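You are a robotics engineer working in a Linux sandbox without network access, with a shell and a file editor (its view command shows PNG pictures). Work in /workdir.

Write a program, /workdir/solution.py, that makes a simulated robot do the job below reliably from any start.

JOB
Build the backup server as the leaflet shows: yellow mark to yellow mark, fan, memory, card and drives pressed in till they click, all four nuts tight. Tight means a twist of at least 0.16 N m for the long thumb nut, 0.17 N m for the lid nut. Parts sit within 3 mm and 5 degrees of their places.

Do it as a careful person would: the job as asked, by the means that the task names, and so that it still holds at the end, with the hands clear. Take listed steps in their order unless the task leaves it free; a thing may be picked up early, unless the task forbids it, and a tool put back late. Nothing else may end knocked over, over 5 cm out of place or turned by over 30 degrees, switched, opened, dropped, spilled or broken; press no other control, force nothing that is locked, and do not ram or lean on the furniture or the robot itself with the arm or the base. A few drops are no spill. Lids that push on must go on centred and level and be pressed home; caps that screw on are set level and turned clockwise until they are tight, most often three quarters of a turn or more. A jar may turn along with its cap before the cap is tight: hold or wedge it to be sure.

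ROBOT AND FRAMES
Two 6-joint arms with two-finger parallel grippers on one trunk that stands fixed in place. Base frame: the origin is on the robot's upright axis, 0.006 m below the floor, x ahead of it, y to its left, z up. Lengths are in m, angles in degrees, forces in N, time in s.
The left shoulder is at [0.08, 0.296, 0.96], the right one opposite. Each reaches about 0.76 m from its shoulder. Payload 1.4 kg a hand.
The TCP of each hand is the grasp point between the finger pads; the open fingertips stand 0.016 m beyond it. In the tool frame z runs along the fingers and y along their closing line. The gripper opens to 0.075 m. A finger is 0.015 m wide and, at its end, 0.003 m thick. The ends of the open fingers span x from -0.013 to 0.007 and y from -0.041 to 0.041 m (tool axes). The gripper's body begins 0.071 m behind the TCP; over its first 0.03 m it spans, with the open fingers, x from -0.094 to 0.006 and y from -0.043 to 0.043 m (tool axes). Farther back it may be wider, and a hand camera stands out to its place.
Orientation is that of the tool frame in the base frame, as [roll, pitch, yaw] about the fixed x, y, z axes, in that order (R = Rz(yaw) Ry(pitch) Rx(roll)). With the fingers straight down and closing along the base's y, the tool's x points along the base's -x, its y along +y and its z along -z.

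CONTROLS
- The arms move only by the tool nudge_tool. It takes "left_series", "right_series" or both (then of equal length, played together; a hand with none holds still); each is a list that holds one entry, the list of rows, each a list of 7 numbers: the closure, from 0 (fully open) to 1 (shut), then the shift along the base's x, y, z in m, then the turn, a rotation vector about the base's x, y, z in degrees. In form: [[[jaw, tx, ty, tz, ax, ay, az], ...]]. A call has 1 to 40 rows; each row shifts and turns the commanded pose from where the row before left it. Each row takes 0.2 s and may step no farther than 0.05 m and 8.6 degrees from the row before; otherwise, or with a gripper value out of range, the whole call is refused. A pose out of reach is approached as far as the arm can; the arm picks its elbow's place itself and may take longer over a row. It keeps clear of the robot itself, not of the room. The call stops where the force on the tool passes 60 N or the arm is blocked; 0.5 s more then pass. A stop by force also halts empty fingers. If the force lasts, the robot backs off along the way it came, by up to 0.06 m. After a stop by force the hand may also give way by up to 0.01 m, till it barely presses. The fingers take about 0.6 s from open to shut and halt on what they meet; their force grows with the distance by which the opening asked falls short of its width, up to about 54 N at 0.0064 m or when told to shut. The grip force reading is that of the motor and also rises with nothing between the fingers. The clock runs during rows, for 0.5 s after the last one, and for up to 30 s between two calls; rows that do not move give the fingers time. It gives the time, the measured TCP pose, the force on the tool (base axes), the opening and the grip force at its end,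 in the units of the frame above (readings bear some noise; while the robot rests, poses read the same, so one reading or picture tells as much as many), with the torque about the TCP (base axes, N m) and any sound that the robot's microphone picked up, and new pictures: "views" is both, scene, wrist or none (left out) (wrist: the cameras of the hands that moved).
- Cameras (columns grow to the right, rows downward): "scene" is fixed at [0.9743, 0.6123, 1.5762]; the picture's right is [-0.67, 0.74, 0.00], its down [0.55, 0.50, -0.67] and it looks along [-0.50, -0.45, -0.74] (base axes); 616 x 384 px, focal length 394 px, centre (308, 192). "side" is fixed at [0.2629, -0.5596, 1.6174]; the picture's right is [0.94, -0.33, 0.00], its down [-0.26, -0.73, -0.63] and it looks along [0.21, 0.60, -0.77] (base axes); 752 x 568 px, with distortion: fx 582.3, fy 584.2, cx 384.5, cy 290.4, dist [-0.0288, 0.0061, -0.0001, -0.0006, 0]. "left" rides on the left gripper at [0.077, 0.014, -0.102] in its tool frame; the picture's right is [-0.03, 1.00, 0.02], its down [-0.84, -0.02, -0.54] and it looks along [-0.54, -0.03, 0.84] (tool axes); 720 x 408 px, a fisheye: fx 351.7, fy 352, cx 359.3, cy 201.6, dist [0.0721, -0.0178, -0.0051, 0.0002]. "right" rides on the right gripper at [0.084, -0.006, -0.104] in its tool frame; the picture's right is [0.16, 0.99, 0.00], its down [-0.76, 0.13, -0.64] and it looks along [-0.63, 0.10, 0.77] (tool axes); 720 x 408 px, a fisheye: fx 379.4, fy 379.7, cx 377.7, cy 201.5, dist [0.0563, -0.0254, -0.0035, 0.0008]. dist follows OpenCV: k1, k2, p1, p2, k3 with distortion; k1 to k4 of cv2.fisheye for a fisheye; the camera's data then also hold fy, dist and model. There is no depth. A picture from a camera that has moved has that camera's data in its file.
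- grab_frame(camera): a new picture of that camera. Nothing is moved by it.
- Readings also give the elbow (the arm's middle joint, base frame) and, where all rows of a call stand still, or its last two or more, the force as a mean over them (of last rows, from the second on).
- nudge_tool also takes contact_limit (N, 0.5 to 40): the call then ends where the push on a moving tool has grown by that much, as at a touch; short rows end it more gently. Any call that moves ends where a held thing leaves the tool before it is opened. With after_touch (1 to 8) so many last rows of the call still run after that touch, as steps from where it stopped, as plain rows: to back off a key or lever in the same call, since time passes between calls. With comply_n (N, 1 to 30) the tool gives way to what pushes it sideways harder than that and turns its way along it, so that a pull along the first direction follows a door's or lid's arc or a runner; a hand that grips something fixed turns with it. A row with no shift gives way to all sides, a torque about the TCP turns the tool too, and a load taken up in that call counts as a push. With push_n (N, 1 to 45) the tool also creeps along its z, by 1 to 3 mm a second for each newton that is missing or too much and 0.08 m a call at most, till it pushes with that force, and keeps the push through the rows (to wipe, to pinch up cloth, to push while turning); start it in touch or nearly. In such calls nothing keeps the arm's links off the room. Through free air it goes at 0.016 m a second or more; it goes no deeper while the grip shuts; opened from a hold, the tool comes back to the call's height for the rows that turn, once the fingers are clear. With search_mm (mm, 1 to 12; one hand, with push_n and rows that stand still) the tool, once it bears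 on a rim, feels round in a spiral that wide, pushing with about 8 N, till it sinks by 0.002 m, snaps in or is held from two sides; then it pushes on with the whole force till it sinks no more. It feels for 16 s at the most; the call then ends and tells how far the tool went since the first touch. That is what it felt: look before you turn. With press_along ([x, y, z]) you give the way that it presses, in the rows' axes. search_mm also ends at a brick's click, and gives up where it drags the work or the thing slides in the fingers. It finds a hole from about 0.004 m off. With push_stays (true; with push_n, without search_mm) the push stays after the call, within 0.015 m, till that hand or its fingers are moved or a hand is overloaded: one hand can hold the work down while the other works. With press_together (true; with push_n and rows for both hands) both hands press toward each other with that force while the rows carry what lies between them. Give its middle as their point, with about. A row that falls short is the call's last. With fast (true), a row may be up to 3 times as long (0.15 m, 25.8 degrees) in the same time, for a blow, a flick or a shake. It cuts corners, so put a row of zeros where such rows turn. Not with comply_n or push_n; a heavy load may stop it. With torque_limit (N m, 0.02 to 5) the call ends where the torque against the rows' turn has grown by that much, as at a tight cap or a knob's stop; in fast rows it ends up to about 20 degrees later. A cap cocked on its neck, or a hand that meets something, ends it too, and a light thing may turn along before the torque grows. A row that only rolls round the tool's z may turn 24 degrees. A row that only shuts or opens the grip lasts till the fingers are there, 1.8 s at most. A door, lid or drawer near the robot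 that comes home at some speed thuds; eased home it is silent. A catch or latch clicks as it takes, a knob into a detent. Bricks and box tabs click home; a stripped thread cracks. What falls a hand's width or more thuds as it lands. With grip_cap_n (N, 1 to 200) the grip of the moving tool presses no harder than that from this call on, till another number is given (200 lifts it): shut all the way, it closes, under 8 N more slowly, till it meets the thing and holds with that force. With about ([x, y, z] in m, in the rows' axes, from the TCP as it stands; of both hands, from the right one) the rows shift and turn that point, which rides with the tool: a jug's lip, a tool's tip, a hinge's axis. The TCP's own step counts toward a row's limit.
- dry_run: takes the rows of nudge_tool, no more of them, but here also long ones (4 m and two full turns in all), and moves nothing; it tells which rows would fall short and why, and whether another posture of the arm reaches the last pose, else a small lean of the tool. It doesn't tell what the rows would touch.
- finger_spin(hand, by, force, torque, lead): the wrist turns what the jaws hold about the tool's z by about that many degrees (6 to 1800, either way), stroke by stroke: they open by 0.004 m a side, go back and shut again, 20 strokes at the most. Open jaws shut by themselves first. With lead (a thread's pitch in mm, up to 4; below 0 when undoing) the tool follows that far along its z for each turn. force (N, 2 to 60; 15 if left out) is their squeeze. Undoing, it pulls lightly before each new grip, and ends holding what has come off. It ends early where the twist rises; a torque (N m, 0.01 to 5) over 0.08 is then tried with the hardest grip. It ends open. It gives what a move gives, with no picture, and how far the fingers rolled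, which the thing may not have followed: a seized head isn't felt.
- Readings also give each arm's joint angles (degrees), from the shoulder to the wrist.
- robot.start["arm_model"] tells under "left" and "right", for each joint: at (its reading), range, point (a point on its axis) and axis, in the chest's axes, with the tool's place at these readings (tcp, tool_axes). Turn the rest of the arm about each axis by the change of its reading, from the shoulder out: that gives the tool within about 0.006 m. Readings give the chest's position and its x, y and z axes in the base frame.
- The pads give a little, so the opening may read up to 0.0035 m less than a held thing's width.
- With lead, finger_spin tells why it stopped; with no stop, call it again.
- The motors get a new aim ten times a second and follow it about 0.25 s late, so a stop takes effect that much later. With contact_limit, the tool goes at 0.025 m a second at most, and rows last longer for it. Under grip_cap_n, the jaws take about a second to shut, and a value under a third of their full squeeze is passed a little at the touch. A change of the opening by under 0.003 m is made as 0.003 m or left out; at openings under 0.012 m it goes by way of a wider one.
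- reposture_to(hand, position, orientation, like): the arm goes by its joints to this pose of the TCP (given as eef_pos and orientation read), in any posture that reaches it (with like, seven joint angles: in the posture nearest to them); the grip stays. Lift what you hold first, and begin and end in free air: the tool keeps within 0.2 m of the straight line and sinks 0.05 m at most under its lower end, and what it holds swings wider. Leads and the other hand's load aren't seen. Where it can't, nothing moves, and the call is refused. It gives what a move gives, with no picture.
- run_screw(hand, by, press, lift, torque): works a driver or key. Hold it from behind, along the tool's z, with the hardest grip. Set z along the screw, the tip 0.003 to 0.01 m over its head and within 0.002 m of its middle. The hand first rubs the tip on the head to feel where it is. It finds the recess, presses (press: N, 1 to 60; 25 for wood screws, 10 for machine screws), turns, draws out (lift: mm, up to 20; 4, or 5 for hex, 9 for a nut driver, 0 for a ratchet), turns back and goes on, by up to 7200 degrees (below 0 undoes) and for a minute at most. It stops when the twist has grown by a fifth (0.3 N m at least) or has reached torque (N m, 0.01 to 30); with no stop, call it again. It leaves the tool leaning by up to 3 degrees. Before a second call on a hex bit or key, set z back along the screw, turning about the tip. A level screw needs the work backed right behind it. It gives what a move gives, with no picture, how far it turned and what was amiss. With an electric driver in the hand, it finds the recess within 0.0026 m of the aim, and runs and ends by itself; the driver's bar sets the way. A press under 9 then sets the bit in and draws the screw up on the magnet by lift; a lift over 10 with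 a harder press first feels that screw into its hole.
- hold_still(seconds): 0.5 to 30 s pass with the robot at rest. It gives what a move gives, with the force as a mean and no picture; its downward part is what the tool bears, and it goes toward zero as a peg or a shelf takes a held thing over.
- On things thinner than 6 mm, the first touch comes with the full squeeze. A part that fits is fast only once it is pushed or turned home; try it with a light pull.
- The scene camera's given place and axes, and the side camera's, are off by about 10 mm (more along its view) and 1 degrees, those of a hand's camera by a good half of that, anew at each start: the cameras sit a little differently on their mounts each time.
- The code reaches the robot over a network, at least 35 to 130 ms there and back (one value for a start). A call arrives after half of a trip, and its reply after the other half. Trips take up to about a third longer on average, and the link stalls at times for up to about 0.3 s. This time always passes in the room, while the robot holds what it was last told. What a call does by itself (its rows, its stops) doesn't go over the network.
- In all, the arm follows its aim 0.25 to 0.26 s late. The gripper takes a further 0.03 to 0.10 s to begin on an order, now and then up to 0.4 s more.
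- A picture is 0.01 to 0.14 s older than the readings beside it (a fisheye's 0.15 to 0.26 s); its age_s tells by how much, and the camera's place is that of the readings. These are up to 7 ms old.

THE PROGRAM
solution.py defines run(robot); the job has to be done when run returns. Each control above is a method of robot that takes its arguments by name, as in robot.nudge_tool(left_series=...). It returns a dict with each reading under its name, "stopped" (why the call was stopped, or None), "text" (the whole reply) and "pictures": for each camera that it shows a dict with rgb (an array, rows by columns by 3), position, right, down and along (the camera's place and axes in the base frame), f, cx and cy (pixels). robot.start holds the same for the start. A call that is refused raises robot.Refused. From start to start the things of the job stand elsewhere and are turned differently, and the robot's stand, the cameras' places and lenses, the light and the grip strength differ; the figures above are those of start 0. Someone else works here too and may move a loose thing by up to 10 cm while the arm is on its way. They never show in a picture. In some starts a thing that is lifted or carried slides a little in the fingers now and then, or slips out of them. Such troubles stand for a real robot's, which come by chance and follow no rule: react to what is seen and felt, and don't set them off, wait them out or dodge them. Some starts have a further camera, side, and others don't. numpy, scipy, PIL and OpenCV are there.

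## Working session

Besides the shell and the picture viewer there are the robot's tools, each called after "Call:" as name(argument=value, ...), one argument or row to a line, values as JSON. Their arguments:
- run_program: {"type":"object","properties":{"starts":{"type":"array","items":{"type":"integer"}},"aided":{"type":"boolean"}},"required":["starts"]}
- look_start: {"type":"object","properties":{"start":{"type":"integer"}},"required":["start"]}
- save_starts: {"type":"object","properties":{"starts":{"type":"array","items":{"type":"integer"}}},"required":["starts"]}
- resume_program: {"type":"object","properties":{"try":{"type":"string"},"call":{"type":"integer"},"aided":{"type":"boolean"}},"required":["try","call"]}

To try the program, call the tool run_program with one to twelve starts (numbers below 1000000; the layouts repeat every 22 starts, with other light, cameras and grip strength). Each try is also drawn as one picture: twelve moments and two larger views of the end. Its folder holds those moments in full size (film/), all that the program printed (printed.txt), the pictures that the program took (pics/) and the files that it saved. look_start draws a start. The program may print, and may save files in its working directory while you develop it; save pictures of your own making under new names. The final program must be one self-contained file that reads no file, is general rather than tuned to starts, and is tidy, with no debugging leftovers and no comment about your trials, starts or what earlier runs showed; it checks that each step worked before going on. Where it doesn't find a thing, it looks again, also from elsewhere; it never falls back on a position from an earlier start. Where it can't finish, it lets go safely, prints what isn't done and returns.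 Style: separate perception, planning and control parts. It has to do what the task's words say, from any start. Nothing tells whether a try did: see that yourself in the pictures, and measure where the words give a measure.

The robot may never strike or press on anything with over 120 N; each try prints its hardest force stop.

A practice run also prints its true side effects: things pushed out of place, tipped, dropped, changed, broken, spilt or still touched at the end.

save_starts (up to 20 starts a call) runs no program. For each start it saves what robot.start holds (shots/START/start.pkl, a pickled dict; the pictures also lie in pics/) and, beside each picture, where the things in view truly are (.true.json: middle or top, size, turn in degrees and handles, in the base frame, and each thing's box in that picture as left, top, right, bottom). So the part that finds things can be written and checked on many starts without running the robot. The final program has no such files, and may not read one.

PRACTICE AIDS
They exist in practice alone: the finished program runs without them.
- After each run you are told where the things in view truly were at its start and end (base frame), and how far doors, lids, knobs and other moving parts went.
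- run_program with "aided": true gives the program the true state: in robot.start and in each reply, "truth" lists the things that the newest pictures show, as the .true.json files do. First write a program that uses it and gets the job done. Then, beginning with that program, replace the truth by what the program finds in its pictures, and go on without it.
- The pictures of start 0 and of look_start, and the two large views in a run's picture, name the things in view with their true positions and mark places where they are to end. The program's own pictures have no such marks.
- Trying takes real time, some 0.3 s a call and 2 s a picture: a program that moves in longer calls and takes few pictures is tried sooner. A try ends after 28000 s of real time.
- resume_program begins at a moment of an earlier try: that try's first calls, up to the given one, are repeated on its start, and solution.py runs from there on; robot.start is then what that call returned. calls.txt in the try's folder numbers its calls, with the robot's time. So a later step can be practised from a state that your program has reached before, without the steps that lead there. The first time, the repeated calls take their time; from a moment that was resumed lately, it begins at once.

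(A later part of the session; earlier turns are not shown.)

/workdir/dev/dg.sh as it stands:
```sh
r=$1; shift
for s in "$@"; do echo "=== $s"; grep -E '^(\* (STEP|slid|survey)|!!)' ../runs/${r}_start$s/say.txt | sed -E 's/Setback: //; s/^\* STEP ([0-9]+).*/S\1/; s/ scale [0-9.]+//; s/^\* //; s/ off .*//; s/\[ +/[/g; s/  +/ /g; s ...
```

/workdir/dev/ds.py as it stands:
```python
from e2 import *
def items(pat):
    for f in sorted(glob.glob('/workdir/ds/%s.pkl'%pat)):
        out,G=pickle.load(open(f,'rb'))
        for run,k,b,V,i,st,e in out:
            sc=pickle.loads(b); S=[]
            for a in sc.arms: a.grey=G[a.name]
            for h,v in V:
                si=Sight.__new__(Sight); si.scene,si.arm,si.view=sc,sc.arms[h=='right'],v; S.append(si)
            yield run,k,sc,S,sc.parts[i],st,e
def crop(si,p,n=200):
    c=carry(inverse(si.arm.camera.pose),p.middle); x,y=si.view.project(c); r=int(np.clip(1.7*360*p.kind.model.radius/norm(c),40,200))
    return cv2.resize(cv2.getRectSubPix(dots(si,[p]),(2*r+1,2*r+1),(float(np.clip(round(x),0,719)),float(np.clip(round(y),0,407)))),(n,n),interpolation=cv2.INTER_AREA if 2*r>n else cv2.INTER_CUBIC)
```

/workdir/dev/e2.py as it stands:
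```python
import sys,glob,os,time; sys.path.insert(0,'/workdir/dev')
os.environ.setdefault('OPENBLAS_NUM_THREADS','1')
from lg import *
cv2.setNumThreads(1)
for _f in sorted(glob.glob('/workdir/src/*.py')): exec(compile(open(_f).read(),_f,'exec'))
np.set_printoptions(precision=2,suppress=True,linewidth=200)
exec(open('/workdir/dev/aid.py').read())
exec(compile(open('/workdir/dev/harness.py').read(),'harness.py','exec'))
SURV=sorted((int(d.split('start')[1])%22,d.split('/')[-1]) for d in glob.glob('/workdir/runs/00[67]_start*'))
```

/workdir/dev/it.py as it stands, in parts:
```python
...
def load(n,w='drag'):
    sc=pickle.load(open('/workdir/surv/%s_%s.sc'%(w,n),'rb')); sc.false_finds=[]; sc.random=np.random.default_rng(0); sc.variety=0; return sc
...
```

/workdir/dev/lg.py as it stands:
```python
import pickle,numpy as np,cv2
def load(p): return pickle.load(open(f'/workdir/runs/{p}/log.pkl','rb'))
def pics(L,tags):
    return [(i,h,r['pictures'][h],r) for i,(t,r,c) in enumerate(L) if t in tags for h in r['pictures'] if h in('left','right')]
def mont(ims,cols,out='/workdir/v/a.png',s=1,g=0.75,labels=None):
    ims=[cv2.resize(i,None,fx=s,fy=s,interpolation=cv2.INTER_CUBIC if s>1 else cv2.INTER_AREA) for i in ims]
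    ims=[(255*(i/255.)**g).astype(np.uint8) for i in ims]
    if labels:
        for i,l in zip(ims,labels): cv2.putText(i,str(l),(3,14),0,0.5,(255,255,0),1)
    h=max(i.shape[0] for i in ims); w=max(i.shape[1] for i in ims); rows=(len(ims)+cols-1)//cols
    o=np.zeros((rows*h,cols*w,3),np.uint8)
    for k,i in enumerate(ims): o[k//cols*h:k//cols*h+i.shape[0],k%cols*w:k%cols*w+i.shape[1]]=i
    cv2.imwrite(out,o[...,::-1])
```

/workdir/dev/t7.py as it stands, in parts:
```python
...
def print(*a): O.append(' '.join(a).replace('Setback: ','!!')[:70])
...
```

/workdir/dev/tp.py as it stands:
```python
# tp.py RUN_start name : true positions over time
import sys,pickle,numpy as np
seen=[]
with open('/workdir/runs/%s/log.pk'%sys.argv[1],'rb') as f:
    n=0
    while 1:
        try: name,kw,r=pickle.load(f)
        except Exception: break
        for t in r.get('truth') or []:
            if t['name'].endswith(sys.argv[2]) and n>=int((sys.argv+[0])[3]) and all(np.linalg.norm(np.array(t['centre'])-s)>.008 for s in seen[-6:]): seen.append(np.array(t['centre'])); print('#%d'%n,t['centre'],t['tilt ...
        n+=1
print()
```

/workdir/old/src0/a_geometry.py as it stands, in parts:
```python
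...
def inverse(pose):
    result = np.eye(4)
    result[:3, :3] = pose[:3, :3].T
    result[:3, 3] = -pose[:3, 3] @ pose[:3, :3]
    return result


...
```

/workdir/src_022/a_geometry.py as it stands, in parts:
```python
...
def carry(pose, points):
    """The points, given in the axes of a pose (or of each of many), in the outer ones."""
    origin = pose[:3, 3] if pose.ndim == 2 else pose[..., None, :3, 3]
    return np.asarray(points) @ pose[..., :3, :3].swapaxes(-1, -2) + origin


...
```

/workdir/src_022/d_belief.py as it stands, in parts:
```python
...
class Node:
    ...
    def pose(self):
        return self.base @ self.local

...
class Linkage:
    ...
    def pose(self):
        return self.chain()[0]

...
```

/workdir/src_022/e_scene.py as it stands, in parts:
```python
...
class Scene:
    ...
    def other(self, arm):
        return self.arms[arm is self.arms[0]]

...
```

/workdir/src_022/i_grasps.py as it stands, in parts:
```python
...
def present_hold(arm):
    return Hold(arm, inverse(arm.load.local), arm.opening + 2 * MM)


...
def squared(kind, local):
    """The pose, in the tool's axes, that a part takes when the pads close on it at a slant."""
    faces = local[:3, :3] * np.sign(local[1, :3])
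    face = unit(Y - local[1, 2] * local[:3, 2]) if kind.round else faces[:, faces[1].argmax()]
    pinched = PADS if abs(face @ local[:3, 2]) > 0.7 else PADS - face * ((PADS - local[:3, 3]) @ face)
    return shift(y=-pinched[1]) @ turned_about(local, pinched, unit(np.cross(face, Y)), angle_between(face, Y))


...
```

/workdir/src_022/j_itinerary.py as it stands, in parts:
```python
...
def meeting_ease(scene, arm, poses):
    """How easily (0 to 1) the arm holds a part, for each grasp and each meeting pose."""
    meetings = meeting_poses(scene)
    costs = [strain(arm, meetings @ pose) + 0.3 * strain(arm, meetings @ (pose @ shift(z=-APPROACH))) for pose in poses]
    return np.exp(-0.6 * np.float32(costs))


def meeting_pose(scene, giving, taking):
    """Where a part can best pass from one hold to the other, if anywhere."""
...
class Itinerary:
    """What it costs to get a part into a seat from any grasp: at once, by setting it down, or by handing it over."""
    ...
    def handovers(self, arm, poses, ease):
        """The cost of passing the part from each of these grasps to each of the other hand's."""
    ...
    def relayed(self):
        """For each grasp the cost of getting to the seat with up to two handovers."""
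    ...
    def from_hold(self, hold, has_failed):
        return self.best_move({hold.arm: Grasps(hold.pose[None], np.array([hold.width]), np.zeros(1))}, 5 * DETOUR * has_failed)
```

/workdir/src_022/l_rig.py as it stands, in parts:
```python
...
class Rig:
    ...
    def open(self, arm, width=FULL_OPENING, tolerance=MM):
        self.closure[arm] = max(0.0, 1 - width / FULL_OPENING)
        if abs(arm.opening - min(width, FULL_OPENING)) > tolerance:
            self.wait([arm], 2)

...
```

```bash
cd /workdir/dev && cat sy.sh f1.sh; sh sy.sh 022 158 765 940 170 | head -90
```

```text
# sy.sh RUN START FROMCALL TOCALL : say.txt between calls
awk -v a=$3 -v b=$4 '{ if (match($0,/#[0-9]+/)) n=substr($0,RSTART+1,RLENGTH-1)+0; if (n>=a && n<=b) print }' /workdir/runs/$1_start$2/say.txt | sed 's/  */ /g; s/\[ /[/g; s/ \]/]/g; s/Setback: //' | cut -c1-${5:-170}
# first lines of a fitting: f1.sh RUN START from to nlines
sh sy.sh $1 $2 $3 $4 150 | grep -v 'checkpoint\| look \|twist\|^ miss\|^ width' | sed 's/^ was \[[^]]*\] est/ e/; s/ true / t/' | head -${5:-16}
 #765 nudge_tool None | heard: snap
 press -22.0 [-1.5 1.1 -5.8 -0.1 0.5 -0.1] [1.7 1.5 19.7]
 pressed #766 True 
 #767 look r:frame 0.78/205 d1.2 l:frame 0.73/285 d0.2 r:sink 0.91/118 d0.2 l:sink 0.91/161 d3.9 r:fan 0.74/128 d0.7 l:fan 0.62/109 d1.8
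 was [-0.5 -0.3 0.5] est [0.3 -0. 0.3 0.4 0.3 -0.4] true [1.1 1. 1. 0. 0.]
* => fan est 0.0 0.0 0.0 true [1. -0. 1. 0. 0.] click True
== checkpoint p4 call 770 t 1243.0 cpu 107
 step return_board 
== checkpoint preturn_board call 770 t 1243.0 cpu 107
 step bring_frame 
== checkpoint pbring_frame call 770 t 1243.0 cpu 109
 step bring_board 
== checkpoint pbring_board call 770 t 1243.0 cpu 113
* STEP 5 memory module
* pick #770 modul r(lean 10 off 22 wedge 0) slant 12
 #773 look r:board 1.00/76 d0.7 r:modul 0.66/255 d8.3
 #777 look r:modul 0.64/257 d7.0
 miss [-0.2 -0. 0.4 -0.1 0.3 0.1]
 width 5.7/6.5 58.4
 lift 0 28
 #785 look MISS modul
 #786 look r:modul 0.76/113 d61.0
!! REGRIP #787
 lift 0 25
 #794 look r:modul 0.69/89 d3.1
 in hand [-5.6 -0.5 -3.2 0.5 0.6 0.6]
 vantage True el 36 d 0.33 apart 92 cpu 0.2
== checkpoint ov5 call 796 t 1295.0 cpu 117
 #797 look l:frame 0.67/235 d0.7 l:sink 0.94/107 d0.4 l:modul 0.86/252 d11.6
 was [-3.4 7.1 29.9] est [5.7 1.5 25.3 0.9 1.4 -0.3] true [3. -3.2 28.9 0. 2.]
 #802 look l:frame 0.71/203 d0.4 l:sink 0.96/107 d0.2 l:modul 0.87/232 d4.5 r:modul 0.70/84 d7.1
 was [0.2 -1.2 20.4] est [1.9 -5.5 20. 0.3 0.5 -0.2] true [0.8 -8.1 21.9 0. 1.]
 #807 look l:frame 0.72/204 d0.3 l:sink 0.91/108 d0.5 r:sink 0.64/77 d5.8 l:modul 0.97/211 d3.0 r:modul 0.73/89 d1.3
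 was [-1.8 2.2 25.5] est [2.5 -3. 20.4 0.8 0.4 -0.3] true [1.9 -5.2 21.9 0. 1.]
 #812 look l:frame 0.71/213 d0.1 r:frame 0.62/173 d6.1 l:sink 0.93/107 d0.1 r:sink 0.73/87 d0.8 l:modul 0.94/230 d1.1 r:modul 0.76/88 d0.5
 was [-0.8 0.7 23.8] est [2.1 -3.1 22.8 0.5 1. 0.1] true [2. -4.2 23.9 0. 1.]
!! #816 the memory module does not come over its seat.
 #819 look r:modul 0.78/89 d1.1
* hand over #819 l(lean 140 off 18 wedge 0)
 vantage True el 50 d 0.25 apart 129 cpu 0.1
 #823 look l:modul 0.78/406 d2.5 r:modul 0.87/89 d0.6
 #825 look r:modul 0.89/92 d0.2 l:modul 0.66/243 d2.9
 #827 look l:frame 0.97/49 d9.5 l:modul 0.78/265 d1.7
 #832 look l:modul 0.81/237 d2.1
 miss [-1.2 0.2 -0.5 0. 0. -0.1]
 width 5.7/6.5 57.8
 #843 look l:modul 0.84/227 d1.0
 in hand [1.6 -0.4 0.3 0.7 -2.4 0.6]
* hand over #843 r(lean 10 off 22 wedge 0)
 vantage True el 22 d 0.25 apart 121 cpu 0.1
 #846 look r:modul 0.91/185 d3.1 l:modul 0.76/208 d0.8
 #848 look r:modul 0.90/176 d1.7 l:modul 0.78/207 d0.1
 #850 look r:frame 0.86/337 d3.6 r:modul 0.89/165 d1.1
 #854 look r:modul 0.97/142 d1.9
 miss [0.1 0.1 0.1 -0.1 0.1 0.]
 width 5.7/6.5 57.6
 #866 look r:modul 0.88/85 d0.9
 in hand [-3.3 -0.1 -2.1 0.4 -0.2 0.3]
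 vantage True el 50 d 0.29 apart 84 cpu 0.1
== checkpoint ov5 call 868 t 1437.0 cpu 148
 #869 look r:frame 0.74/213 d4.9 l:frame 0.73/334 d2.3 l:sink 0.83/190 d1.8 r:sink 0.67/89 d0.2 l:modul 0.87/104 d3.7 r:modul 0.81/94 d0.6
 was [9.5 -11.7 33.1] est [15.7 -13.4 31.6 -0.1 -2.3 -0.4] true [15.4 -13.9 32.9 0. 3.]
 #871 look l:frame 0.69/332 d0.1 r:frame 0.64/170 d5.5 l:sink 0.82/188 d1.3 r:sink 0.85/92 d0.6 l:modul 0.82/131 d1.1 r:modul 0.72/92 d0.2
 was [0.6 1.3 18.] est [4.2 -3.2 16.7 0.1 -1.2 -0.3] true [4. -4.3 17.9 0. 1.]
 #873 look l:frame 0.71/329 d0.2 r:frame 0.69/165 d3.5 l:sink 0.89/188 d1.7 r:sink 0.77/93 d0.8 l:modul 0.90/98 d0.6 r:modul 0.79/92 d0.4
 was [-1.6 -0.2 19.5] est [0.8 -2.4 17.8 -0.6 0. -0.2] true [1. -3.1 18.9 0. 1.]
 #874 look l:frame 0.74/303 d0.2 r:frame 0.72/169 d0.2 l:sink 0.86/188 d1.6 r:sink 0.80/94 d0.8 l:modul 0.88/100 d0.6 r:modul 0.77/93 d0.3
 was [0.8 -2.4 17.8] est [1. -2.4 17.7 -0.6 -0.1 -0.3] true [1. -3.1 18.9 0. 1.]
 #876 look r:frame 0.72/163 d0.7 l:frame 0.71/323 d0.2 l:sink 0.87/190 d1.5 r:sink 0.85/93 d0.5 l:modul 0.88/140 d0.8 r:modul 0.65/92 d0.5
 was [-0.3 -0. 11.6] est [-0.2 -0.4 12. -0.4 0.3 -0.] true [-0.9 -1.1 12.9 0. 0.]
 strokes 6 z 5.5 4.2 3.8 2.9 2.7 2.8
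 #884 look r:frame 0.76/137 d2.8 l:frame 0.70/314 d0.0 l:sink 0.89/177 d0.5 r:sink 0.92/90 d0.6 l:modul 0.85/136 d0.2 r:modul 0.79/90 d0.3
 was [-0.9 -0.1 2.8] est [-0.1 0.5 5.6 -0.1 0.1 -0.1] true [-0.8 -0.1 7. 0. 0.]
 press -12.0 [0.1 0.4 -0.6 0.1 0. 0.] [1.1 0.3 11.5]
 press -22.0 [-1.5 2. -6.3 0.3 0.7 0.2] [0.1 -0.4 19.7]
 #887 nudge_tool None | heard: snap
 press -32.0 [-3.7 1.3 -16.9 -0.2 1.7 0.1] [0. 0.7 29.]
 pressed #888 True 
 #889 look r:frame 0.73/128 d3.2 l:frame 0.70/308 d2.9 l:sink 0.78/189 d0.9 r:sink 0.86/89 d0.7 l:modul 0.79/129 d0.4 r:modul 0.76/83 d0.2
 was [-3.3 0.9 0.2] est [-0.1 0.2 0.2 -0.2 0. -0.3] true [-0.8 -0.1 1. 0. 0.]
 #894 look l:frame 0.77/311 d0.1 r:frame 0.77/184 d2.7 l:sink 0.88/186 d1.2 r:sink 0.65/91 d0.7 l:modul 0.86/160 d0.3 r:modul 0.68/128 d0.1
* => modul est 0.1 0.2 0.6 true [-0.8 -0.1 1. 0. 1.] click True
== checkpoint p5 call 894 t 1472.3 cpu 154
* STEP 6 memory module
* pick #894 modul r(lean 10 off 2 wedge 0) slant 13
 #897 look r:board 0.90/80 d19.0 r:modul 0.91/305 d17.5
!! #897 the memory module has been moved.
* pick #899 modul r(lean 98 off 2 wedge 82) slant 31
 #901 look r:board 1.00/83 d2.8 r:modul 0.91/357 d0.4
 #905 look r:modul 0.85/372 d0.9
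```

```bash
cd /workdir/dev && python tp.py 022_start158 "memory module" | head -50; cat q6.py
```

```text
#0 [0.502, -0.218, 0.772] 9; #0 [0.548, -0.195, 0.772] 4; #471 [0.521, -0.22, 0.763] 104; #498 [0.528, -0.216, 0.761] 98; #783 [0.512, -0.217, 0.761] 98; #784 [0.528, -0.196, 0.798] 12; #787 [0.532, -0.195, 0.779] 10; #792 [0.537, -0.193, 0.773] 10; #793 [0.542, -0.192, 0.796] 9; #795 [0.474, 0.058, 0.808] 2; #799 [0.469, 0.061, 0.798] 1; #800 [0.506, -0.217, 0.761] 98; #803 [0.477, 0.063, 0.816] 3; #818 [0.468, 0.054, 0.844] 2; #821 [0.465, -0.101, 0.992] 67; #844 [0.459, -0.084, 0.966] 45; #867 [0.464, 0.044, 0.81] 3; #870 [0.473, 0.056, 0.795] 1; #871 [0.506, -0.217, 0.761] 98; #877 [0.477, 0.061, 0.786] 0; #887 [0.477, 0.061, 0.778] 1; #912 [0.502, -0.217, 0.777] 100; #917 [0.505, -0.219, 0.785] 99; #919 [0.5, -0.221, 0.801] 101; #921 [0.287, -0.441, 0.966] 98; #940 [-0.15, -0.496, 0.011] 90; #1169 [0.519, 0.126, 0.778] 0; #1198 [0.47, 0.132, 0.778] 0; #1225 [0.453, 0.107, 0.778] 0; #1226 [0.447, 0.115, 0.778] 0; 
from ds import *
ims=[];L=[]
for a in sys.argv[2:]:
  s,n=a.split(':')
  for k,sc,S in looks('%s_start%s'%(sys.argv[1],s),int(n),int(n)):
    P=[a.load for a in sc.arms if a.load] or [t for t in sc.things if t.found]
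    if len(P)==1:
        track(S,P[0],False); t=min((t for t in D.truth if t['name']==P[0].kind.name),key=lambda t:norm(P[0].middle-t['centre'])); print(k,P[0].middle.round(3).tolist(),round(angle_between(P[0].pose[:3,2],Z)),t['centre'],t['tilt'])
    for si in S: ims.append(dots(si,P)); L.append(a+si.arm.name[0])
mont(ims,3,s=.7,labels=L)
```

```bash
cd /workdir/dev && sh sy.sh 022 158 905 945 150 | head -40; sh sy.sh 022 158 455 500 150 | head -30
```

```text
 #905 look r:modul 0.85/372 d0.9
 miss [2.4 2.3 0.3 0.1 -0.7 0.]
 width 32.4/33.0 57.4
!! STUCK 0 18
!! REGRIP #913
 lift 3 24
 #918 look r:modul 0.98/375 d2.6
 in hand [-2.1 0.5 2.9 -7.2 -0.9 0.6]
!! #918 the memory module does not come to lie right in a hand.
 #920 look r:modul 0.96/374 d0.2
* survey #937 scale 1.001
== checkpoint survey call 937 t 1571.1 cpu 170
!! #937 the memory module does not come to lie right in a hand.
 #938 look r:modul 0.89/376 d0.2
!! #938 the memory module does not come to lie right in a hand.
 #939 look r:modul 0.91/373 d0.1
== checkpoint p6 call 939 t 1586.6 cpu 183
 #940 nudge_tool None | heard: thud, thud
* STEP 7 network card
* pick #940 card r(lean 10 off 0 wedge 0) slant 10
 #943 look r:board 1.00/104 d2.7 r:card 0.75/317 d1.9
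 #462 look l:frame 0.84/230 d1.1 l:sink 0.94/122 d0.2
 #465 look l:frame 0.81/267 d0.8 l:sink 0.90/161 d0.6 l:nut 0.74/125 d1.0
* => nut est 0.2 -1.1 0.4 true [-0.1 -0.3 0.5 -167. 0.] click False
== checkpoint p2 call 465 t 790.6 cpu 77
* STEP 3 long thumb nut
* pick #465 nut r(lean 80 off 7 wedge 0) slant 10
 #468 look r:board 0.94/166 d14.3 r:nut 0.93/94 d2.5
 #472 look r:nut 0.92/131 d7.4
 miss [-0.4 -0.6 1.3 -0.1 -0.1 -0.]
 width 15.9/18.0 57.9
 lift 0 24
 #480 look r:nut 0.86/93 d4.0
 in hand [1.2 0.5 -0.7 -0.4 -0.9 -0.6]
 #482 look r:frame 0.82/56 d1.8 MISS board MISS sink
 #483 look r:nut 0.88/109 d1.1
 #491 look r:nut 0.88/136 d1.9
* set down #491 [0.36 -0.16 0.75] off [0. 1. -0.] (3, 90, 88)
* pick #491 nut r(lean 50 off 5 wedge 0) slant 40
 #493 look r:frame 0.83/165 d1.1 r:nut 0.92/117 d0.8 MISS board
 #497 look r:nut 0.98/113 d1.1
```

```bash
cd /workdir && cat src/i_grasps.py; grep -n "MEMORY = \|CARD = \|DRIVE = \|THIN\b.*=\|ON_EDGE.*=" -A6 src/b_models.py | cut -c1-170
```

```text
# =============================================================================
# Planning: grasps
# =============================================================================

# Tool poses in a thing's axes, the widths between the fingers, and how much worse than the best each is.
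Grasps = namedtuple('Grasps', 'poses widths costs')
Hold = namedtuple('Hold', 'arm pose width')
APPROACH = 0.035
PICK_SPREAD, RELEASE_SPREAD = 0.016, 0.007


@lru_cache(maxsize=None)
def grasps_of(arm, kind, scale):
    """All the ways in which the hand can close on a kind of thing."""
    rows = []
    for (middle, width, line, bites, cost), sign, lean in pairs(kind.pinches, SIDES, (*range(-180, 180, 10), -45, 45)):
        along = turn(line, lean)[:3, :3] @ (-X if line is Z else -Z)
        for rank, bite in enumerate(bites):
            pose = shift(*np.array(middle) * scale * MM + along * (bite * MM - FINGER_REACH))
            pose[:3, :3] = np.array([np.cross(sign * line, along), sign * line, along]).T
            if sign > 0 or not kind.round:
                rows.append((pose, width * scale * MM, cost + 0.5 * rank))
    poses, widths, costs = map(np.array, zip(*rows))
    body = [Body(kind.model, np.eye(4), scale)]
    free = hand_gaps(arm, poses, widths + 3 * MM, body) > -0.5 * MM
    for back in 0.5 * APPROACH, APPROACH:
        free &= hand_gaps(arm, poses @ shift(z=-back), widths + PICK_SPREAD, body) > 0
    return Grasps(poses[free], widths[free], costs[free])


def crowding_costs(arm, poses, costs, openings, bodies, squeeze=0.0):
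    """The costs of tool poses (any array of them), raised by how little room there is to come to them."""
    openings, costs = np.broadcast_to(openings, poses.shape[:-2]), costs + np.zeros(poses.shape[:-2])
    for back in 0, 0.7 * APPROACH:
        left = np.isfinite(costs)
        costs[left] += np.where(hand_gaps(arm, poses[left] @ shift(z=-back), openings[left], bodies) > -squeeze, 0, np.inf)
    left = np.isfinite(costs)
    costs[left] += np.logaddexp(0, -hand_gaps(arm, poses[left], openings[left], bodies, 0.16) / (2.5 * MM))
    return costs


def holding_costs(arm, poses, openings, bodies, rise, squeeze=0.0):
    """How awkward tool poses are to come to, to close or open at, and to rise from."""
    costs = strain(arm, poses) + 0.3 * (strain(arm, poses @ shift(z=-APPROACH), 0.2) + strain(arm, shift(z=rise) @ poses, 0.2))
    return crowding_costs(arm, poses, costs, openings, bodies + [OFF_LIMITS], squeeze)


def slant(poses):
    """How far the fingers are from pointing straight down, in degrees."""
    return np.degrees(np.arccos(np.clip(-poses[..., 2, 2], -1, 1)))


def grasps_for(arm, thing):
    return grasps_of(arm, thing.kind, round(thing.scale * 50) / 50)


def present_hold(arm):
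    return Hold(arm, inverse(arm.load.local), arm.opening + 2 * MM)


def twins_of(thing):
    """The turns that leave a thing as it is; a round one's begin where its y is level."""
    up = thing.pose[2, :3]
    return thing.kind.twins @ turn(Z, heading(up) if thing.kind.round else 0)


def squared(kind, local):
    """The pose, in the tool's axes, that a part takes when the pads close on it at a slant."""
    faces = local[:3, :3] * np.sign(local[1, :3])
    face = unit(Y - local[1, 2] * local[:3, 2]) if kind.round else faces[:, faces[1].argmax()]
    pinched = PADS if abs(face @ local[:3, 2]) > 0.7 else PADS - face * ((PADS - local[:3, 3]) @ face)
    return shift(y=-pinched[1]) @ turned_about(local, pinched, unit(np.cross(face, Y)), angle_between(face, Y))


def opening_for(width):
    return np.minimum(1.15 * width + PICK_SPREAD, FULL_OPENING)


def pick_costs(scene, arm, part, without=()):
    """For each grasp the cost of taking the part from where it lies, and the tool's pose in the part's axes.

    Where the arm cannot come square to the part, it may come tipped or turned a little: the part then gives."""
    grasps, bodies = grasps_for(arm, part), scene.bodies(without=[part, *without])
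    costs, poses = np.full(len(grasps.costs), np.inf), grasps.poses.copy()
    pads = part.pose @ twins_of(part)[:, None] @ grasps.poses @ shift(*PADS)
    stiffness = 4 if part.kind is PROCESSOR else 2.5 if part.kind in ON_EDGE else 0.7
    skews = sorted((stiffness * ((tip / 8) ** 2 + (twist / 9) ** 2), tip, twist) for tip, twist in pairs(range(-24, 25, 8), range(-24, 25, 12)))
    for extra, tip, twist in skews:
        if costs.min() > extra + 2:
            trials = turn(Z, twist) @ pads @ turn(X, tip)
            trials[..., 3] = pads[..., 3]
            trials = trials @ shift(*-PADS)
            found = holding_costs(arm, trials, opening_for(grasps.widths), bodies, 0.035) + np.square(slant(trials) / 60) + extra
            better = found.min(0) < costs
            costs[better], poses[better] = found.min(0)[better], inverse(part.pose) @ trials[found.argmin(0), range(len(costs))][better]
    return scene.varied(costs + grasps.costs), poses


def leverage_costs(seat, poses):
    """How much worse a part goes into its seat with each grasp than with one straight over its middle."""
    off_centre = norm(carry(poses, [FINGERTIPS])[:, 0, :2])
    below_rim = np.maximum(seat.depth - carry(poses, BLADE_CORNERS)[..., 2].min(1) / MM, 0)
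    pressing = (off_centre / 0.024) ** (4 if seat.kind in THIN else 2) + np.square(below_rim)
    return np.square(slant(poses) / 18) + (seat.kind is FAN) * (slant(poses) / 32) ** 4 + seat.clicks * pressing


def seat_costs(scene, arm, part, seat, poses, widths):
    """For each twin of the part and each grasp the cost of putting the part into the seat."""
    tools = scene.seat_pose(seat) @ part.kind.twins[:, None] @ poses
    costs = holding_costs(arm, tools, widths + RELEASE_SPREAD, scene.bodies(without=[part]), (seat.depth + 15) * MM, 3 * MM)
    return costs + leverage_costs(seat, poses)


def widest_stroke(scene, nut, seat):
    """The hold on a nut, and the falling angles about its stud, with which a hand can turn it farthest at a go."""
    bodies, pinch = scene.bodies(without=[nut]), nut.kind.pinches[0]
    angles, options = np.arange(720, 0, -15), []
    for arm, lean in pairs(scene.arms, (0, 8, 16, 25, 34, 42)):
        tips = (pinch.middle[2] * scene.scale - pinch.bites[0]) * MM
        hold = Hold(arm, shift(z=tips) @ turn(Y, 180 - lean) @ shift((3.5 - 0.2 * lean) * MM, 0, -FINGER_REACH),
                    pinch.width * scene.scale * MM)
        poses = scene.seat_pose(seat) @ turn(Z, angles) @ hold.pose
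        costs, own = holding_costs(arm, poses, hold.width + PICK_SPREAD, bodies, 0.01), scene.varied(lean / 8)
        for first, last in itertools.combinations(range(len(angles)), 2):
            options.append((own + costs[first:last + 1].sum() / 3 - (last - first), hold, angles[first:last + 1]))
    cost, hold, angles = cheapest(options)
    if not np.isfinite(cost):
        raise Setback(f'no hand can turn the {nut.kind.name}')
    return hold, angles


def touch_on(scene, part, seat, aside=np.zeros(3)):
    """The hold in which shut fingertips stand best on the top of a part, crosswise if it is narrow."""
    top = shift(*aside + part.kind.model.corners[:, 2].max() * scene.scale * Z)
    poses = top @ turn(Z, range(0, 360, 15))[:, None] @ turn(Y, range(150, 211, 10)) @ shift(z=-FINGER_REACH)
    poses, bodies = poses.reshape(-1, 4, 4), scene.bodies(without=[part])
    costs = np.array([holding_costs(arm, part.pose @ poses, 0.0, bodies, 0.02) for arm in scene.arms])
    costs += np.square(slant(poses) / 12) + 2 * np.square(poses[:, :3, 0] @ unit(np.array(seat.slot, float)))
    if not np.isfinite(costs.min()):
        raise Setback(f'no hand gets to the top of the {part.kind.name}')
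    side, index = np.unravel_index(costs.argmin(), costs.shape)
    return Hold(scene.arms[side], poses[index], 0.0)


def rake_costs(scene, arm, part, without=()):
    """The costs of standing the shut fingertips on a loose part in many ways, and the tool's poses in the part's axes."""
    top = part.middle * (1, 1, 0) + ground([part.body()], part.middle + carry(turn(Z, range(0, 360, 45)), [3 * MM * X])).max() * Z
    ways = pairs(range(-30, 31, 15), range(0, 76, 5), (0, -90, 90))
    poses = shift(*top) @ turn(Z, heading(top - arm.linkage.root)) @ [
        turn(Z, bearing) @ turn(Y, 180 - tilt) @ turn(Z, roll) @ shift(z=-FINGER_REACH) for bearing, tilt, roll in ways]
    costs = holding_costs(arm, poses, 0.0, scene.bodies(without=[part, *without]), 0.03) + np.square(slant(poses) / 40)
    return scene.varied(costs), inverse(part.pose) @ poses


def rake_way(scene, part):
    """The hold with which a part that no hand can take is dragged over level ground to where one can, and that move."""
    arm, bodies = min(scene.arms, key=lambda arm: norm(part.middle - arm.linkage.root)), scene.bodies(without=[part])
    costs, holds = rake_costs(scene, arm, part)
    moves = carry(turn(Z, range(0, 360, 15)), np.outer(np.arange(0, 0.21, 0.01), X))
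    foot = thinned(carry(part.pose, part.kind.model.skin * part.scale) * (1, 1, 0), 0.006)
    feet = moves[:, :, None] + foot + np.minimum(0.2 * norm(moves), 0.008)[..., None, None] * unit(foot - foot.mean(0))
    heights = ground(bodies, feet)
    uneven = np.maximum(heights.max(-1) - heights[0, 0].max(), heights[0, 0].min() - heights.min(-1)) > 1.5 * MM
    moves = moves[(np.cumsum(uneven | (scene.overhang(feet).max(-1) > -0.025), axis=1) == 0) & (norm(moves) > 0.035)]
    options = [(np.inf, None, None)]
    for move in sorted(thinned(moves, 0.035), key=lambda move: norm(part.middle + move - arm.linkage.root))[:16]:
        start = shift(*move) @ part.pose
        hauling = costs + holding_costs(arm, start @ holds, 0.0, bodies, 0.03)
        with scene.belief.on_trial():
            part.put(part.parent, start, AT_REST)
            options.append((hauling.min() / 3 + pick_costs(scene, arm, part)[0].min() + 20 * norm(move), holds[hauling.argmin()], move))
    cost, pose, move = cheapest(options)
    if not np.isfinite(cost):
        raise Setback(f'the {part.kind.name} cannot be drawn within reach')
    return Hold(arm, pose, 0.0), move
123:MEMORY = Kind('memory module', [box(66.5, 0.75, (0, 9), GOLD), box((-52, 66.3), 3.15, (9, 33), BLUE),
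124-                                box((-66.3, -52), 3.15, (9, 33), YELLOW)],
125-              pinches=[*(((x, 0, 22), 6.5, Y, [9], abs(x) / 30) for x in (0, -24, 24, -54, 54)), ((0, 0, 16.5), 33, Z, [2], 3)])
126:CARD = Kind('network card', [box(0.8, 20, (0, 10.5), GOLD), box(0.8, (-24, 40.1), (10.5, 55.1), GREEN),
127-                             box(6, (-12, 22), (26.4, 53), BLACK), box(6.9, (-40.1, -24), (16.1, 55), YELLOW)],
128-            pinches=[((0, 2, 44), 12, X, [11]), ((0, -33, 36), 14, X, [6], 1.5), ((0, -33, 35.5), 39, Z, [4], 2)],
129-            spacing=1.5)
130:DRIVE = Kind('backup drive', [box(4.75, 50.2, (0, 70), GREY), box(4.85, 35.2, (27.8, 53.3), WHITE),
131-                              box(4.85, 35.2, (53.3, 63.1), PURPLE)],
132-             (0, 180), [((0, y, 58), 9.5, X, [12, 4], abs(y) / 20) for y in (0, -36, 36)])
133-LID = Kind('server lid', lid_solids(), (0, 180), [((x, 0, 23), 13, Y, [11], abs(x) / 8) for x in (0, -36, 36)], spacing=4)
134-LID_NUT = Kind('lid nut', [cylinder(0, 0, 7.3, (0, 5), BRASS), cylinder(0, 0, 11, (5, 16.7), BRASS)],
135-               ANY_TURN, [((0, 0, 11), 22, Y, [6])], spacing=1.2)
136:THIN = MEMORY, CARD
137:ON_EDGE = *THIN, DRIVE
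138-
139-# Where a part belongs in the frame (mm); how far above that it can first touch, and below which height it
140-# has surely entered; whether it clicks; and, where it goes into a slot, the way from its middle to its end.
141-Seat = namedtuple('Seat', 'kind place depth entered clicks slot', defaults=[False, (0, 0, 0)])
142-SEATS = [Seat(PROCESSOR, (-20, 0, 18), 2.5, 5),
143-         Seat(SINK, (-20, 0, 22.4), 14.5, 10),
```

```bash
cd /workdir/dev && sh sy.sh 022 160 850 960 150 | head -60; python tp.py 022_start160 "network card" | cut -c1-900
```

```text
 #850 look l:frame 0.65/216 d0.1 r:frame 0.66/73 d1.7 l:sink 0.81/151 d0.5 r:sink 0.91/105 d0.5 r:modul 0.94/142 d0.5 l:modul 0.61/161 d0.6
 was [-2.4 2.8 0.6] est [-0.2 2.2 0.6 0.9 -0.1 -0.] true [0.3 0.7 1.2 0. 3.]
 #855 look l:frame 0.68/216 d0.0 r:frame 0.68/113 d1.8 l:sink 0.82/149 d0.1 r:sink 0.67/148 d0.3 r:modul 1.00/133 d0.1 l:modul 0.92/185 d0.2
* => modul est 0.1 0.4 0.2 true [0.4 -0.3 1.2 0. 0.] click True
== checkpoint p6 call 855 t 1377.1 cpu 163
* STEP 7 network card
* pick #855 card r(lean 10 off 4 wedge 0) slant 10
 #858 look r:board 1.00/97 d1.1 r:card 0.82/377 d10.2 MISS frame
!! #858 the network card has been moved.
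* pick #860 card r(lean 90 off 31 wedge 67) slant 20
 #862 look r:frame 1.00/42 d1.3 r:board 1.00/86 d1.2 r:card 0.69/412 d1.3
 #868 look r:card 0.76/337 d2.1
 miss [1.5 0.5 0.4 0.2 -0.4 0.]
!! #877 the fingers have missed the network card.
* survey #897 scale 0.969
== checkpoint survey call 897 t 1463.1 cpu 174
* pick #897 card r(lean 88 off 31 wedge -78) slant 11
 #900 look r:frame 0.93/21 d0.7 r:board 0.98/168 d0.5 r:card 0.85/422 d1.1
 #905 look r:card 0.85/375 d1.2
 miss [-0.9 -0.6 0.2 -0.1 0.3 0.1]
!! #914 the fingers have missed the network card.
* survey #934 scale 0.968
== checkpoint survey call 934 t 1544.1 cpu 184
* pick #934 card r(lean 86 off 31 wedge -78) slant 20
 #937 look r:frame 0.94/40 d0.3 r:board 0.98/161 d0.2 r:card 0.87/376 d0.6
 #943 look r:card 0.85/371 d1.3
 miss [-0.4 0.9 5.6 0.3 -0.1 0.]
 width 39.1/37.4 56.1
!! STUCK 0 19
!! REGRIP #951
 lift 3 29
 #958 look r:card 0.80/238 d10.0
 in hand [0.4 2.9 5.8 -1.2 -0.5 -3.6]
!! #958 the network card does not come to lie right in a hand.
 #960 look r:card 0.79/237 d0.5
== checkpoint p7 call 960 t 1589.4 cpu 190
#0 [0.501, -0.14, 0.771] 1; #625 [0.485, -0.14, 0.754] 96; #628 [0.482, -0.163, 0.754] 96; #950 [0.477, -0.167, 0.772] 95; #957 [0.483, -0.166, 0.783] 95; #959 [0.482, -0.166, 0.804] 95; #961 [0.297, -0.461, 0.958] 86; #962 [0.404, -0.493, 0.036] 90; #963 [0.435, -0.488, 0.003] 90; 
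```

```bash
cd /workdir/dev && cat > q7.py <<'E'
from e2 import *
for f,k in (('022_start158/sc_918',6),('022_start160/sc_958',7)):
    sc=pickle.load(open('/workdir/runs/%s.pkl'%f,'rb'))
    arm,=[a for a in sc.arms if a.load]; h=present_hold(arm); it=Itinerary(sc,arm.load,SEATS[k]); o=sc.other(arm)
    print(f,'direct',[it.direct[a].min() for a in sc.arms],'relayed finite',[np.isfinite(it.relayed[a]).sum() for a in sc.arms],len(it.relayed[o]))
    held=inverse([squared(arm.load.kind,inverse(h.pose))])
    e=meeting_ease(sc,arm,held); c=it.handovers(arm,held,e)[0]
    print('ease',e.sum(),'links',np.isfinite(c).sum(),'tot',np.isfinite(c+it.relayed[o]).sum())
    for i in np.argsort(c+it.relayed[o])[:10]:
        g=it.grasps[o]; t=Hold(o,g.poses[i],g.widths[i])
        print('  %.1f %.1f'%(c[i],it.relayed[o][i]),(carry(t.pose,FINGERTIPS)*1e3).round(),t.pose[:3,2],t.pose[:3,0],meeting_pose(sc,Hold(arm,held[0],h.width),t) is not None,meeting_pose(sc,h,t) is not None)
E
python q7.py
```

```text
022_start158/sc_918 direct [np.float64(0.5530037464232934), np.float64(0.514159871836714)] relayed finite [np.int64(381), np.int64(380)] 382
ease 508.64548 links 81 tot 81
  6.1 8.6 [-45.   0.  24.] [0.98 0.   0.17] [ 0.17  0.   -0.98] True True
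  6.1 8.6 [-46.   0.  25.] [0.94 0.   0.34] [ 0.34  0.   -0.94] True True
  6.2 8.6 [-46.   0.  26.] [0.87 0.   0.5 ] [ 0.5   0.   -0.87] True True
  6.2 8.6 [-47.   0.  28.] [0.77 0.   0.64] [ 0.64  0.   -0.77] True True
  6.2 8.6 [-48.   0.  29.] [0.64 0.   0.77] [ 0.77  0.   -0.64] True True
  6.3 8.6 [-49.   0.  30.] [0.5  0.   0.87] [ 0.87  0.   -0.5 ] True True
  6.4 8.7 [-51.   0.  30.] [0.34 0.   0.94] [ 0.94  0.   -0.34] True True
  6.4 8.7 [-46.   0.  26.] [0.87 0.   0.5 ] [-0.5   0.    0.87] True True
  6.5 8.7 [-46.   0.  25.] [0.94 0.   0.34] [-0.34  0.    0.94] True True
  10.0 5.1 [-20.   0.  14.] [ 0.5   0.   -0.87] [-0.87  0.   -0.5 ] True True
022_start160/sc_958 direct [np.float64(1.44532334608783), np.float64(1.3974856868526242)] relayed finite [np.int64(176), np.int64(175)] 183
ease 498.58115 links 38 tot 38
  9.1 4.3 [ 0. -4. 33.] [ 0.   -0.5  -0.87] [ 0.    0.87 -0.5 ] True True
  10.1 3.4 [ 0. -2. 32.] [ 0.   -0.34 -0.94] [ 0.    0.94 -0.34] True True
  10.8 3.6 [ 0.  2. 31.] [ 0.  0. -1.] [ 0. -1.  0.] True True
  8.5 6.1 [ 0. -5. 34.] [ 0.   -0.64 -0.77] [ 0.    0.77 -0.64] True True
  8.2 7.5 [ 0. -6. 34.] [ 0.   -0.71 -0.71] [ 0.    0.71 -0.71] True True
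  8.0 12.0 [ 0. -7. 35.] [ 0.   -0.77 -0.64] [ 0.    0.64 -0.77] True True
  7.6 16.0 [ 0. -2. 53.] [ 0.   -0.34  0.94] [ 0.   -0.94 -0.34] True True
  7.9 15.9 [ 0. -9. 44.] [ 0.   -0.98  0.17] [ 0.   -0.17 -0.98] True True
  7.7 16.0 [ 0. -9. 42.] [ 0. -1. -0.] [ 0.  0. -1.] True True
  8.0 15.9 [ 0. -8. 48.] [ 0.   -0.87  0.5 ] [0.   0.5  0.87] True True
```

```bash
cd /workdir/dev && sed -i 's/sc_918/sc_920/; s/sc_958/sc_960/; s/\[:10\]/[:3]/' q7.py && cat >> q7.py <<'E'
    print(it.from_hold(h,False)[::2]); print(inverse(h.pose)*1000, inverse(held[0])*1000,sep='\n')
E
python q7.py
```

```text
022_start158/sc_920 direct [np.float64(0.1841497267480608), np.float64(1.3899607060481083)] relayed finite [np.int64(381), np.int64(380)] 382
ease 504.88168 links 83 tot 83
  10.6 2.8 [-21.   0.  14.] [ 0.34  0.   -0.94] [-0.94  0.   -0.34] False False
  9.3 4.7 [-20.   0.  14.] [ 0.5   0.   -0.87] [-0.87  0.   -0.5 ] True True
  6.1 9.5 [-45.   0.  24.] [0.98 0.   0.17] [ 0.17  0.   -0.98] True True
(inf, None)
[[-858.88 -512.05  -11.28   -2.06]
 [  -2.46  -17.89  999.84  -16.71]
 [-512.17  858.77   14.11   14.58]
 [   0.      0.      0.   1000.  ]]
[[-858.9  -512.15    0.     -2.25]
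 [   0.      0.   1000.    -16.59]
 [-512.15  858.9    -0.     14.81]
 [   0.      0.      0.   1000.  ]]
022_start160/sc_960 direct [np.float64(2.153653470712257), np.float64(1.8066892809523645)] relayed finite [np.int64(176), np.int64(175)] 183
ease 491.9889 links 44 tot 44
  8.7 2.2 [ 0. -2. 32.] [ 0.   -0.34 -0.94] [ 0.    0.94 -0.34] True False
  10.1 2.3 [ 0.  0. 31.] [ 0.   -0.17 -0.98] [ 0.    0.98 -0.17] False False
  8.0 5.3 [ 0. -4. 33.] [ 0.   -0.5  -0.87] [ 0.    0.87 -0.5 ] True True
(np.float64(10.902817098336769), 'hand over')
[[ 312.26 -940.25  135.75  -35.73]
 [   3.92 -141.62 -989.91   29.46]
 [ 949.99  309.64  -40.54   29.86]
 [   0.      0.      0.   1000.  ]]
[[  312.52  -949.91    -0.     -31.34]
 [   -0.       0.   -1000.      34.9 ]
 [  949.91   312.52     0.      28.54]
 [    0.       0.       0.    1000.  ]]
```

```bash
cd /workdir/dev && cat rd.py; python rd.py 022_start160 r 872 877 | cut -c1-150;  python rd.py 022_start160 r 908 912 | cut -c1-150; sh dg.sh 022 157 161 162 163
```

```text
# rd.py RUN_start arm from to : readings
import sys,pickle,numpy as np
run,h,a,b=sys.argv[1],{'l':'left','r':'right'}[sys.argv[2]],int(sys.argv[3]),int(sys.argv[4])
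with open('/workdir/runs/%s/log.pk'%run,'rb') as f:
    n=0; cmd=None
    while n<=b:
        name,kw,r=pickle.load(f)
        if cmd is None: cmd=np.array(r[h+'_eef_pos'])
        if h+'_series' in kw: cmd=cmd+np.array(kw[h+'_series'][0])[:,1:4].sum(0)
        if n>=a and h+'_series' in kw and 'views' not in kw: print(n,(np.array(kw[h+'_series'][0])[:,1:4].sum(0)*1e3).round(1),(np.array(r[h+'_eef_pos'])*1e3).round(1),r[h+'_ft_force'],r[h+'_wrist_torque'],round(r[h+'_grip_width']*1e3,1))
        n+=1
872 [-1.9 -1.4 -0.5] [ 471.1 -127.3  764.1] [1.9, 2.5, 0.8] [0.04, -0.07, 0.1] 58.6
873 [-1.7 -0.6 -0.6] [ 471.3 -127.4  764. ] [2.0, 3.7, 1.8] [0.13, 0.04, 0.07] 58.6
874 [0. 0. 0.] [ 471.1 -129.1  763.7] [0.1, 1.4, 2.3] [0.0, -0.03, -0.02] 43.1
875 [0. 0. 0.] [ 469.6 -129.8  764.2] [-2.3, -1.4, 1.1] [0.01, -0.03, 0.06] 53.0
876 [-6.3 11.7 37. ] [ 460.6 -123.3  789.1] [0.4, -0.6, -1.7] [0.0, -0.07, 0.05] 53.0
877 [ 3.5  7.4 11.8] [ 463.7 -115.6  801.4] [-1.7, -1.6, 0.0] [0.01, -0.05, -0.01] 53.0
908 [ 0.8  1.4 -0.2] [ 470.3 -130.8  763.2] [4.2, 0.9, 1.1] [-0.04, 0.1, -0.03] 59.2
909 [ 0.7  0.9 -0.1] [ 470.  -130.6  763.3] [1.7, -0.5, 2.9] [-0.04, 0.12, 0.01] 59.2
910 [ 1.   0.7 -0.2] [ 470.  -130.7  763.1] [-2.0, -1.3, 2.6] [-0.04, 0.12, -0.03] 58.9
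911 [0. 0. 0.] [ 471.5 -129.7  763. ] [0.5, 0.2, 2.9] [-0.1, -0.06, -0.05] 40.6
912 [0. 0. 0.] [ 476.4 -127.9  763.8] [1.2, 0.8, 1.3] [-0.03, 0.01, 0.01] 53.6
=== 157
survey #16;slid #70 frame [0.55 0.04 -69.51] [0.39 0.02 -87.51];S0;S1;!! REGRIP #143;S2;S3;S4;S5;S6;S7;slid #766 board [0.5 -0.23 -92.89] [0.43 -0.25 -92.89];S8;S9;S5;S6;S7;!! #875 stopped in row 5 (right hand): held thing left tool.;survey #895;slid #914 board [0.44 -0.24 -93.74] [0.5 -0.23 -92.89];S10;S11;S12;!! #1246 The server is built.;
=== 161
survey #16 board:(16, 0, 0);!! #19 lid nut is no longer where it was.;survey #39 board:(16, 0, 0);slid #94 frame [0.56 -0.04 -96.53] [0.41 -0.07 -90.53];S0;S1;S2;S3;S4;S5;S6;S7;slid #760 board [0.47 -0.35 -89.84] [0.42 -0.35 -89.84];S8;S9;S5;S6;S7;slid #885 board [0.42 -0.34 -91.38] [0.47 -0.35 -89.84];S10;S11;S12;!! #1113 The server is built.;
=== 162
survey #16;slid #98 frame [0.58 0.03 92.31] [0.43 0.03 92.31];S0;S1;S2;S3;S4;S5;S6;S7;slid #715 board [0.52 -0.26 -97.19] [0.44 -0.27 -97.19];S8;S9;S5;S6;!! #838 memory module is not home yet.;S7;slid #887 board [0.44 -0.26 -97.23] [0.52 -0.26 -97.19];S10;S11;S12;!! #1022 stopped in row 5 (right hand): held thing left tool.;survey #1045;!! #1104 lid nut has not stayed in its seat.;survey #1122 nut:None;survey #1140;!! #1140 lid nut cannot be drawn within reach.;!! #1140 lid nut cannot be drawn within reach.;!! #1142 Not done: lid nut.;
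=== 163
survey #16;slid #72 frame [0.55 -0.03 93.99] [0.39 -0.04 93.99];S0;S1;S2;S3;S4;S5;S6;S7;slid #659 board [0.5 -0.29 -84.04] [0.44 -0.3 -84.04];S8;S9;S5;S6;S7;slid #762 board [0.43 -0.29 -85.35] [0.5 -0.29 -84.04];S10;S11;!! #928 lid nut does not go into its seat.;!! #1061 lid nut has not stayed in its seat.;survey #1079 nut:None;survey #1097 nut:None;S12;survey #1219 nut:None;!! #1219 no lid nut was within reach.;survey #1237 nut:None;!! #1237 no lid nut was within reach.;survey #1255 nut:None;survey #1273 nut:None;!! #1273 no lid nut was within reach.;survey #1291 nut:None;!! #1291 no lid nut was within reach.;!! #1293 Not done: lid nut.;
```

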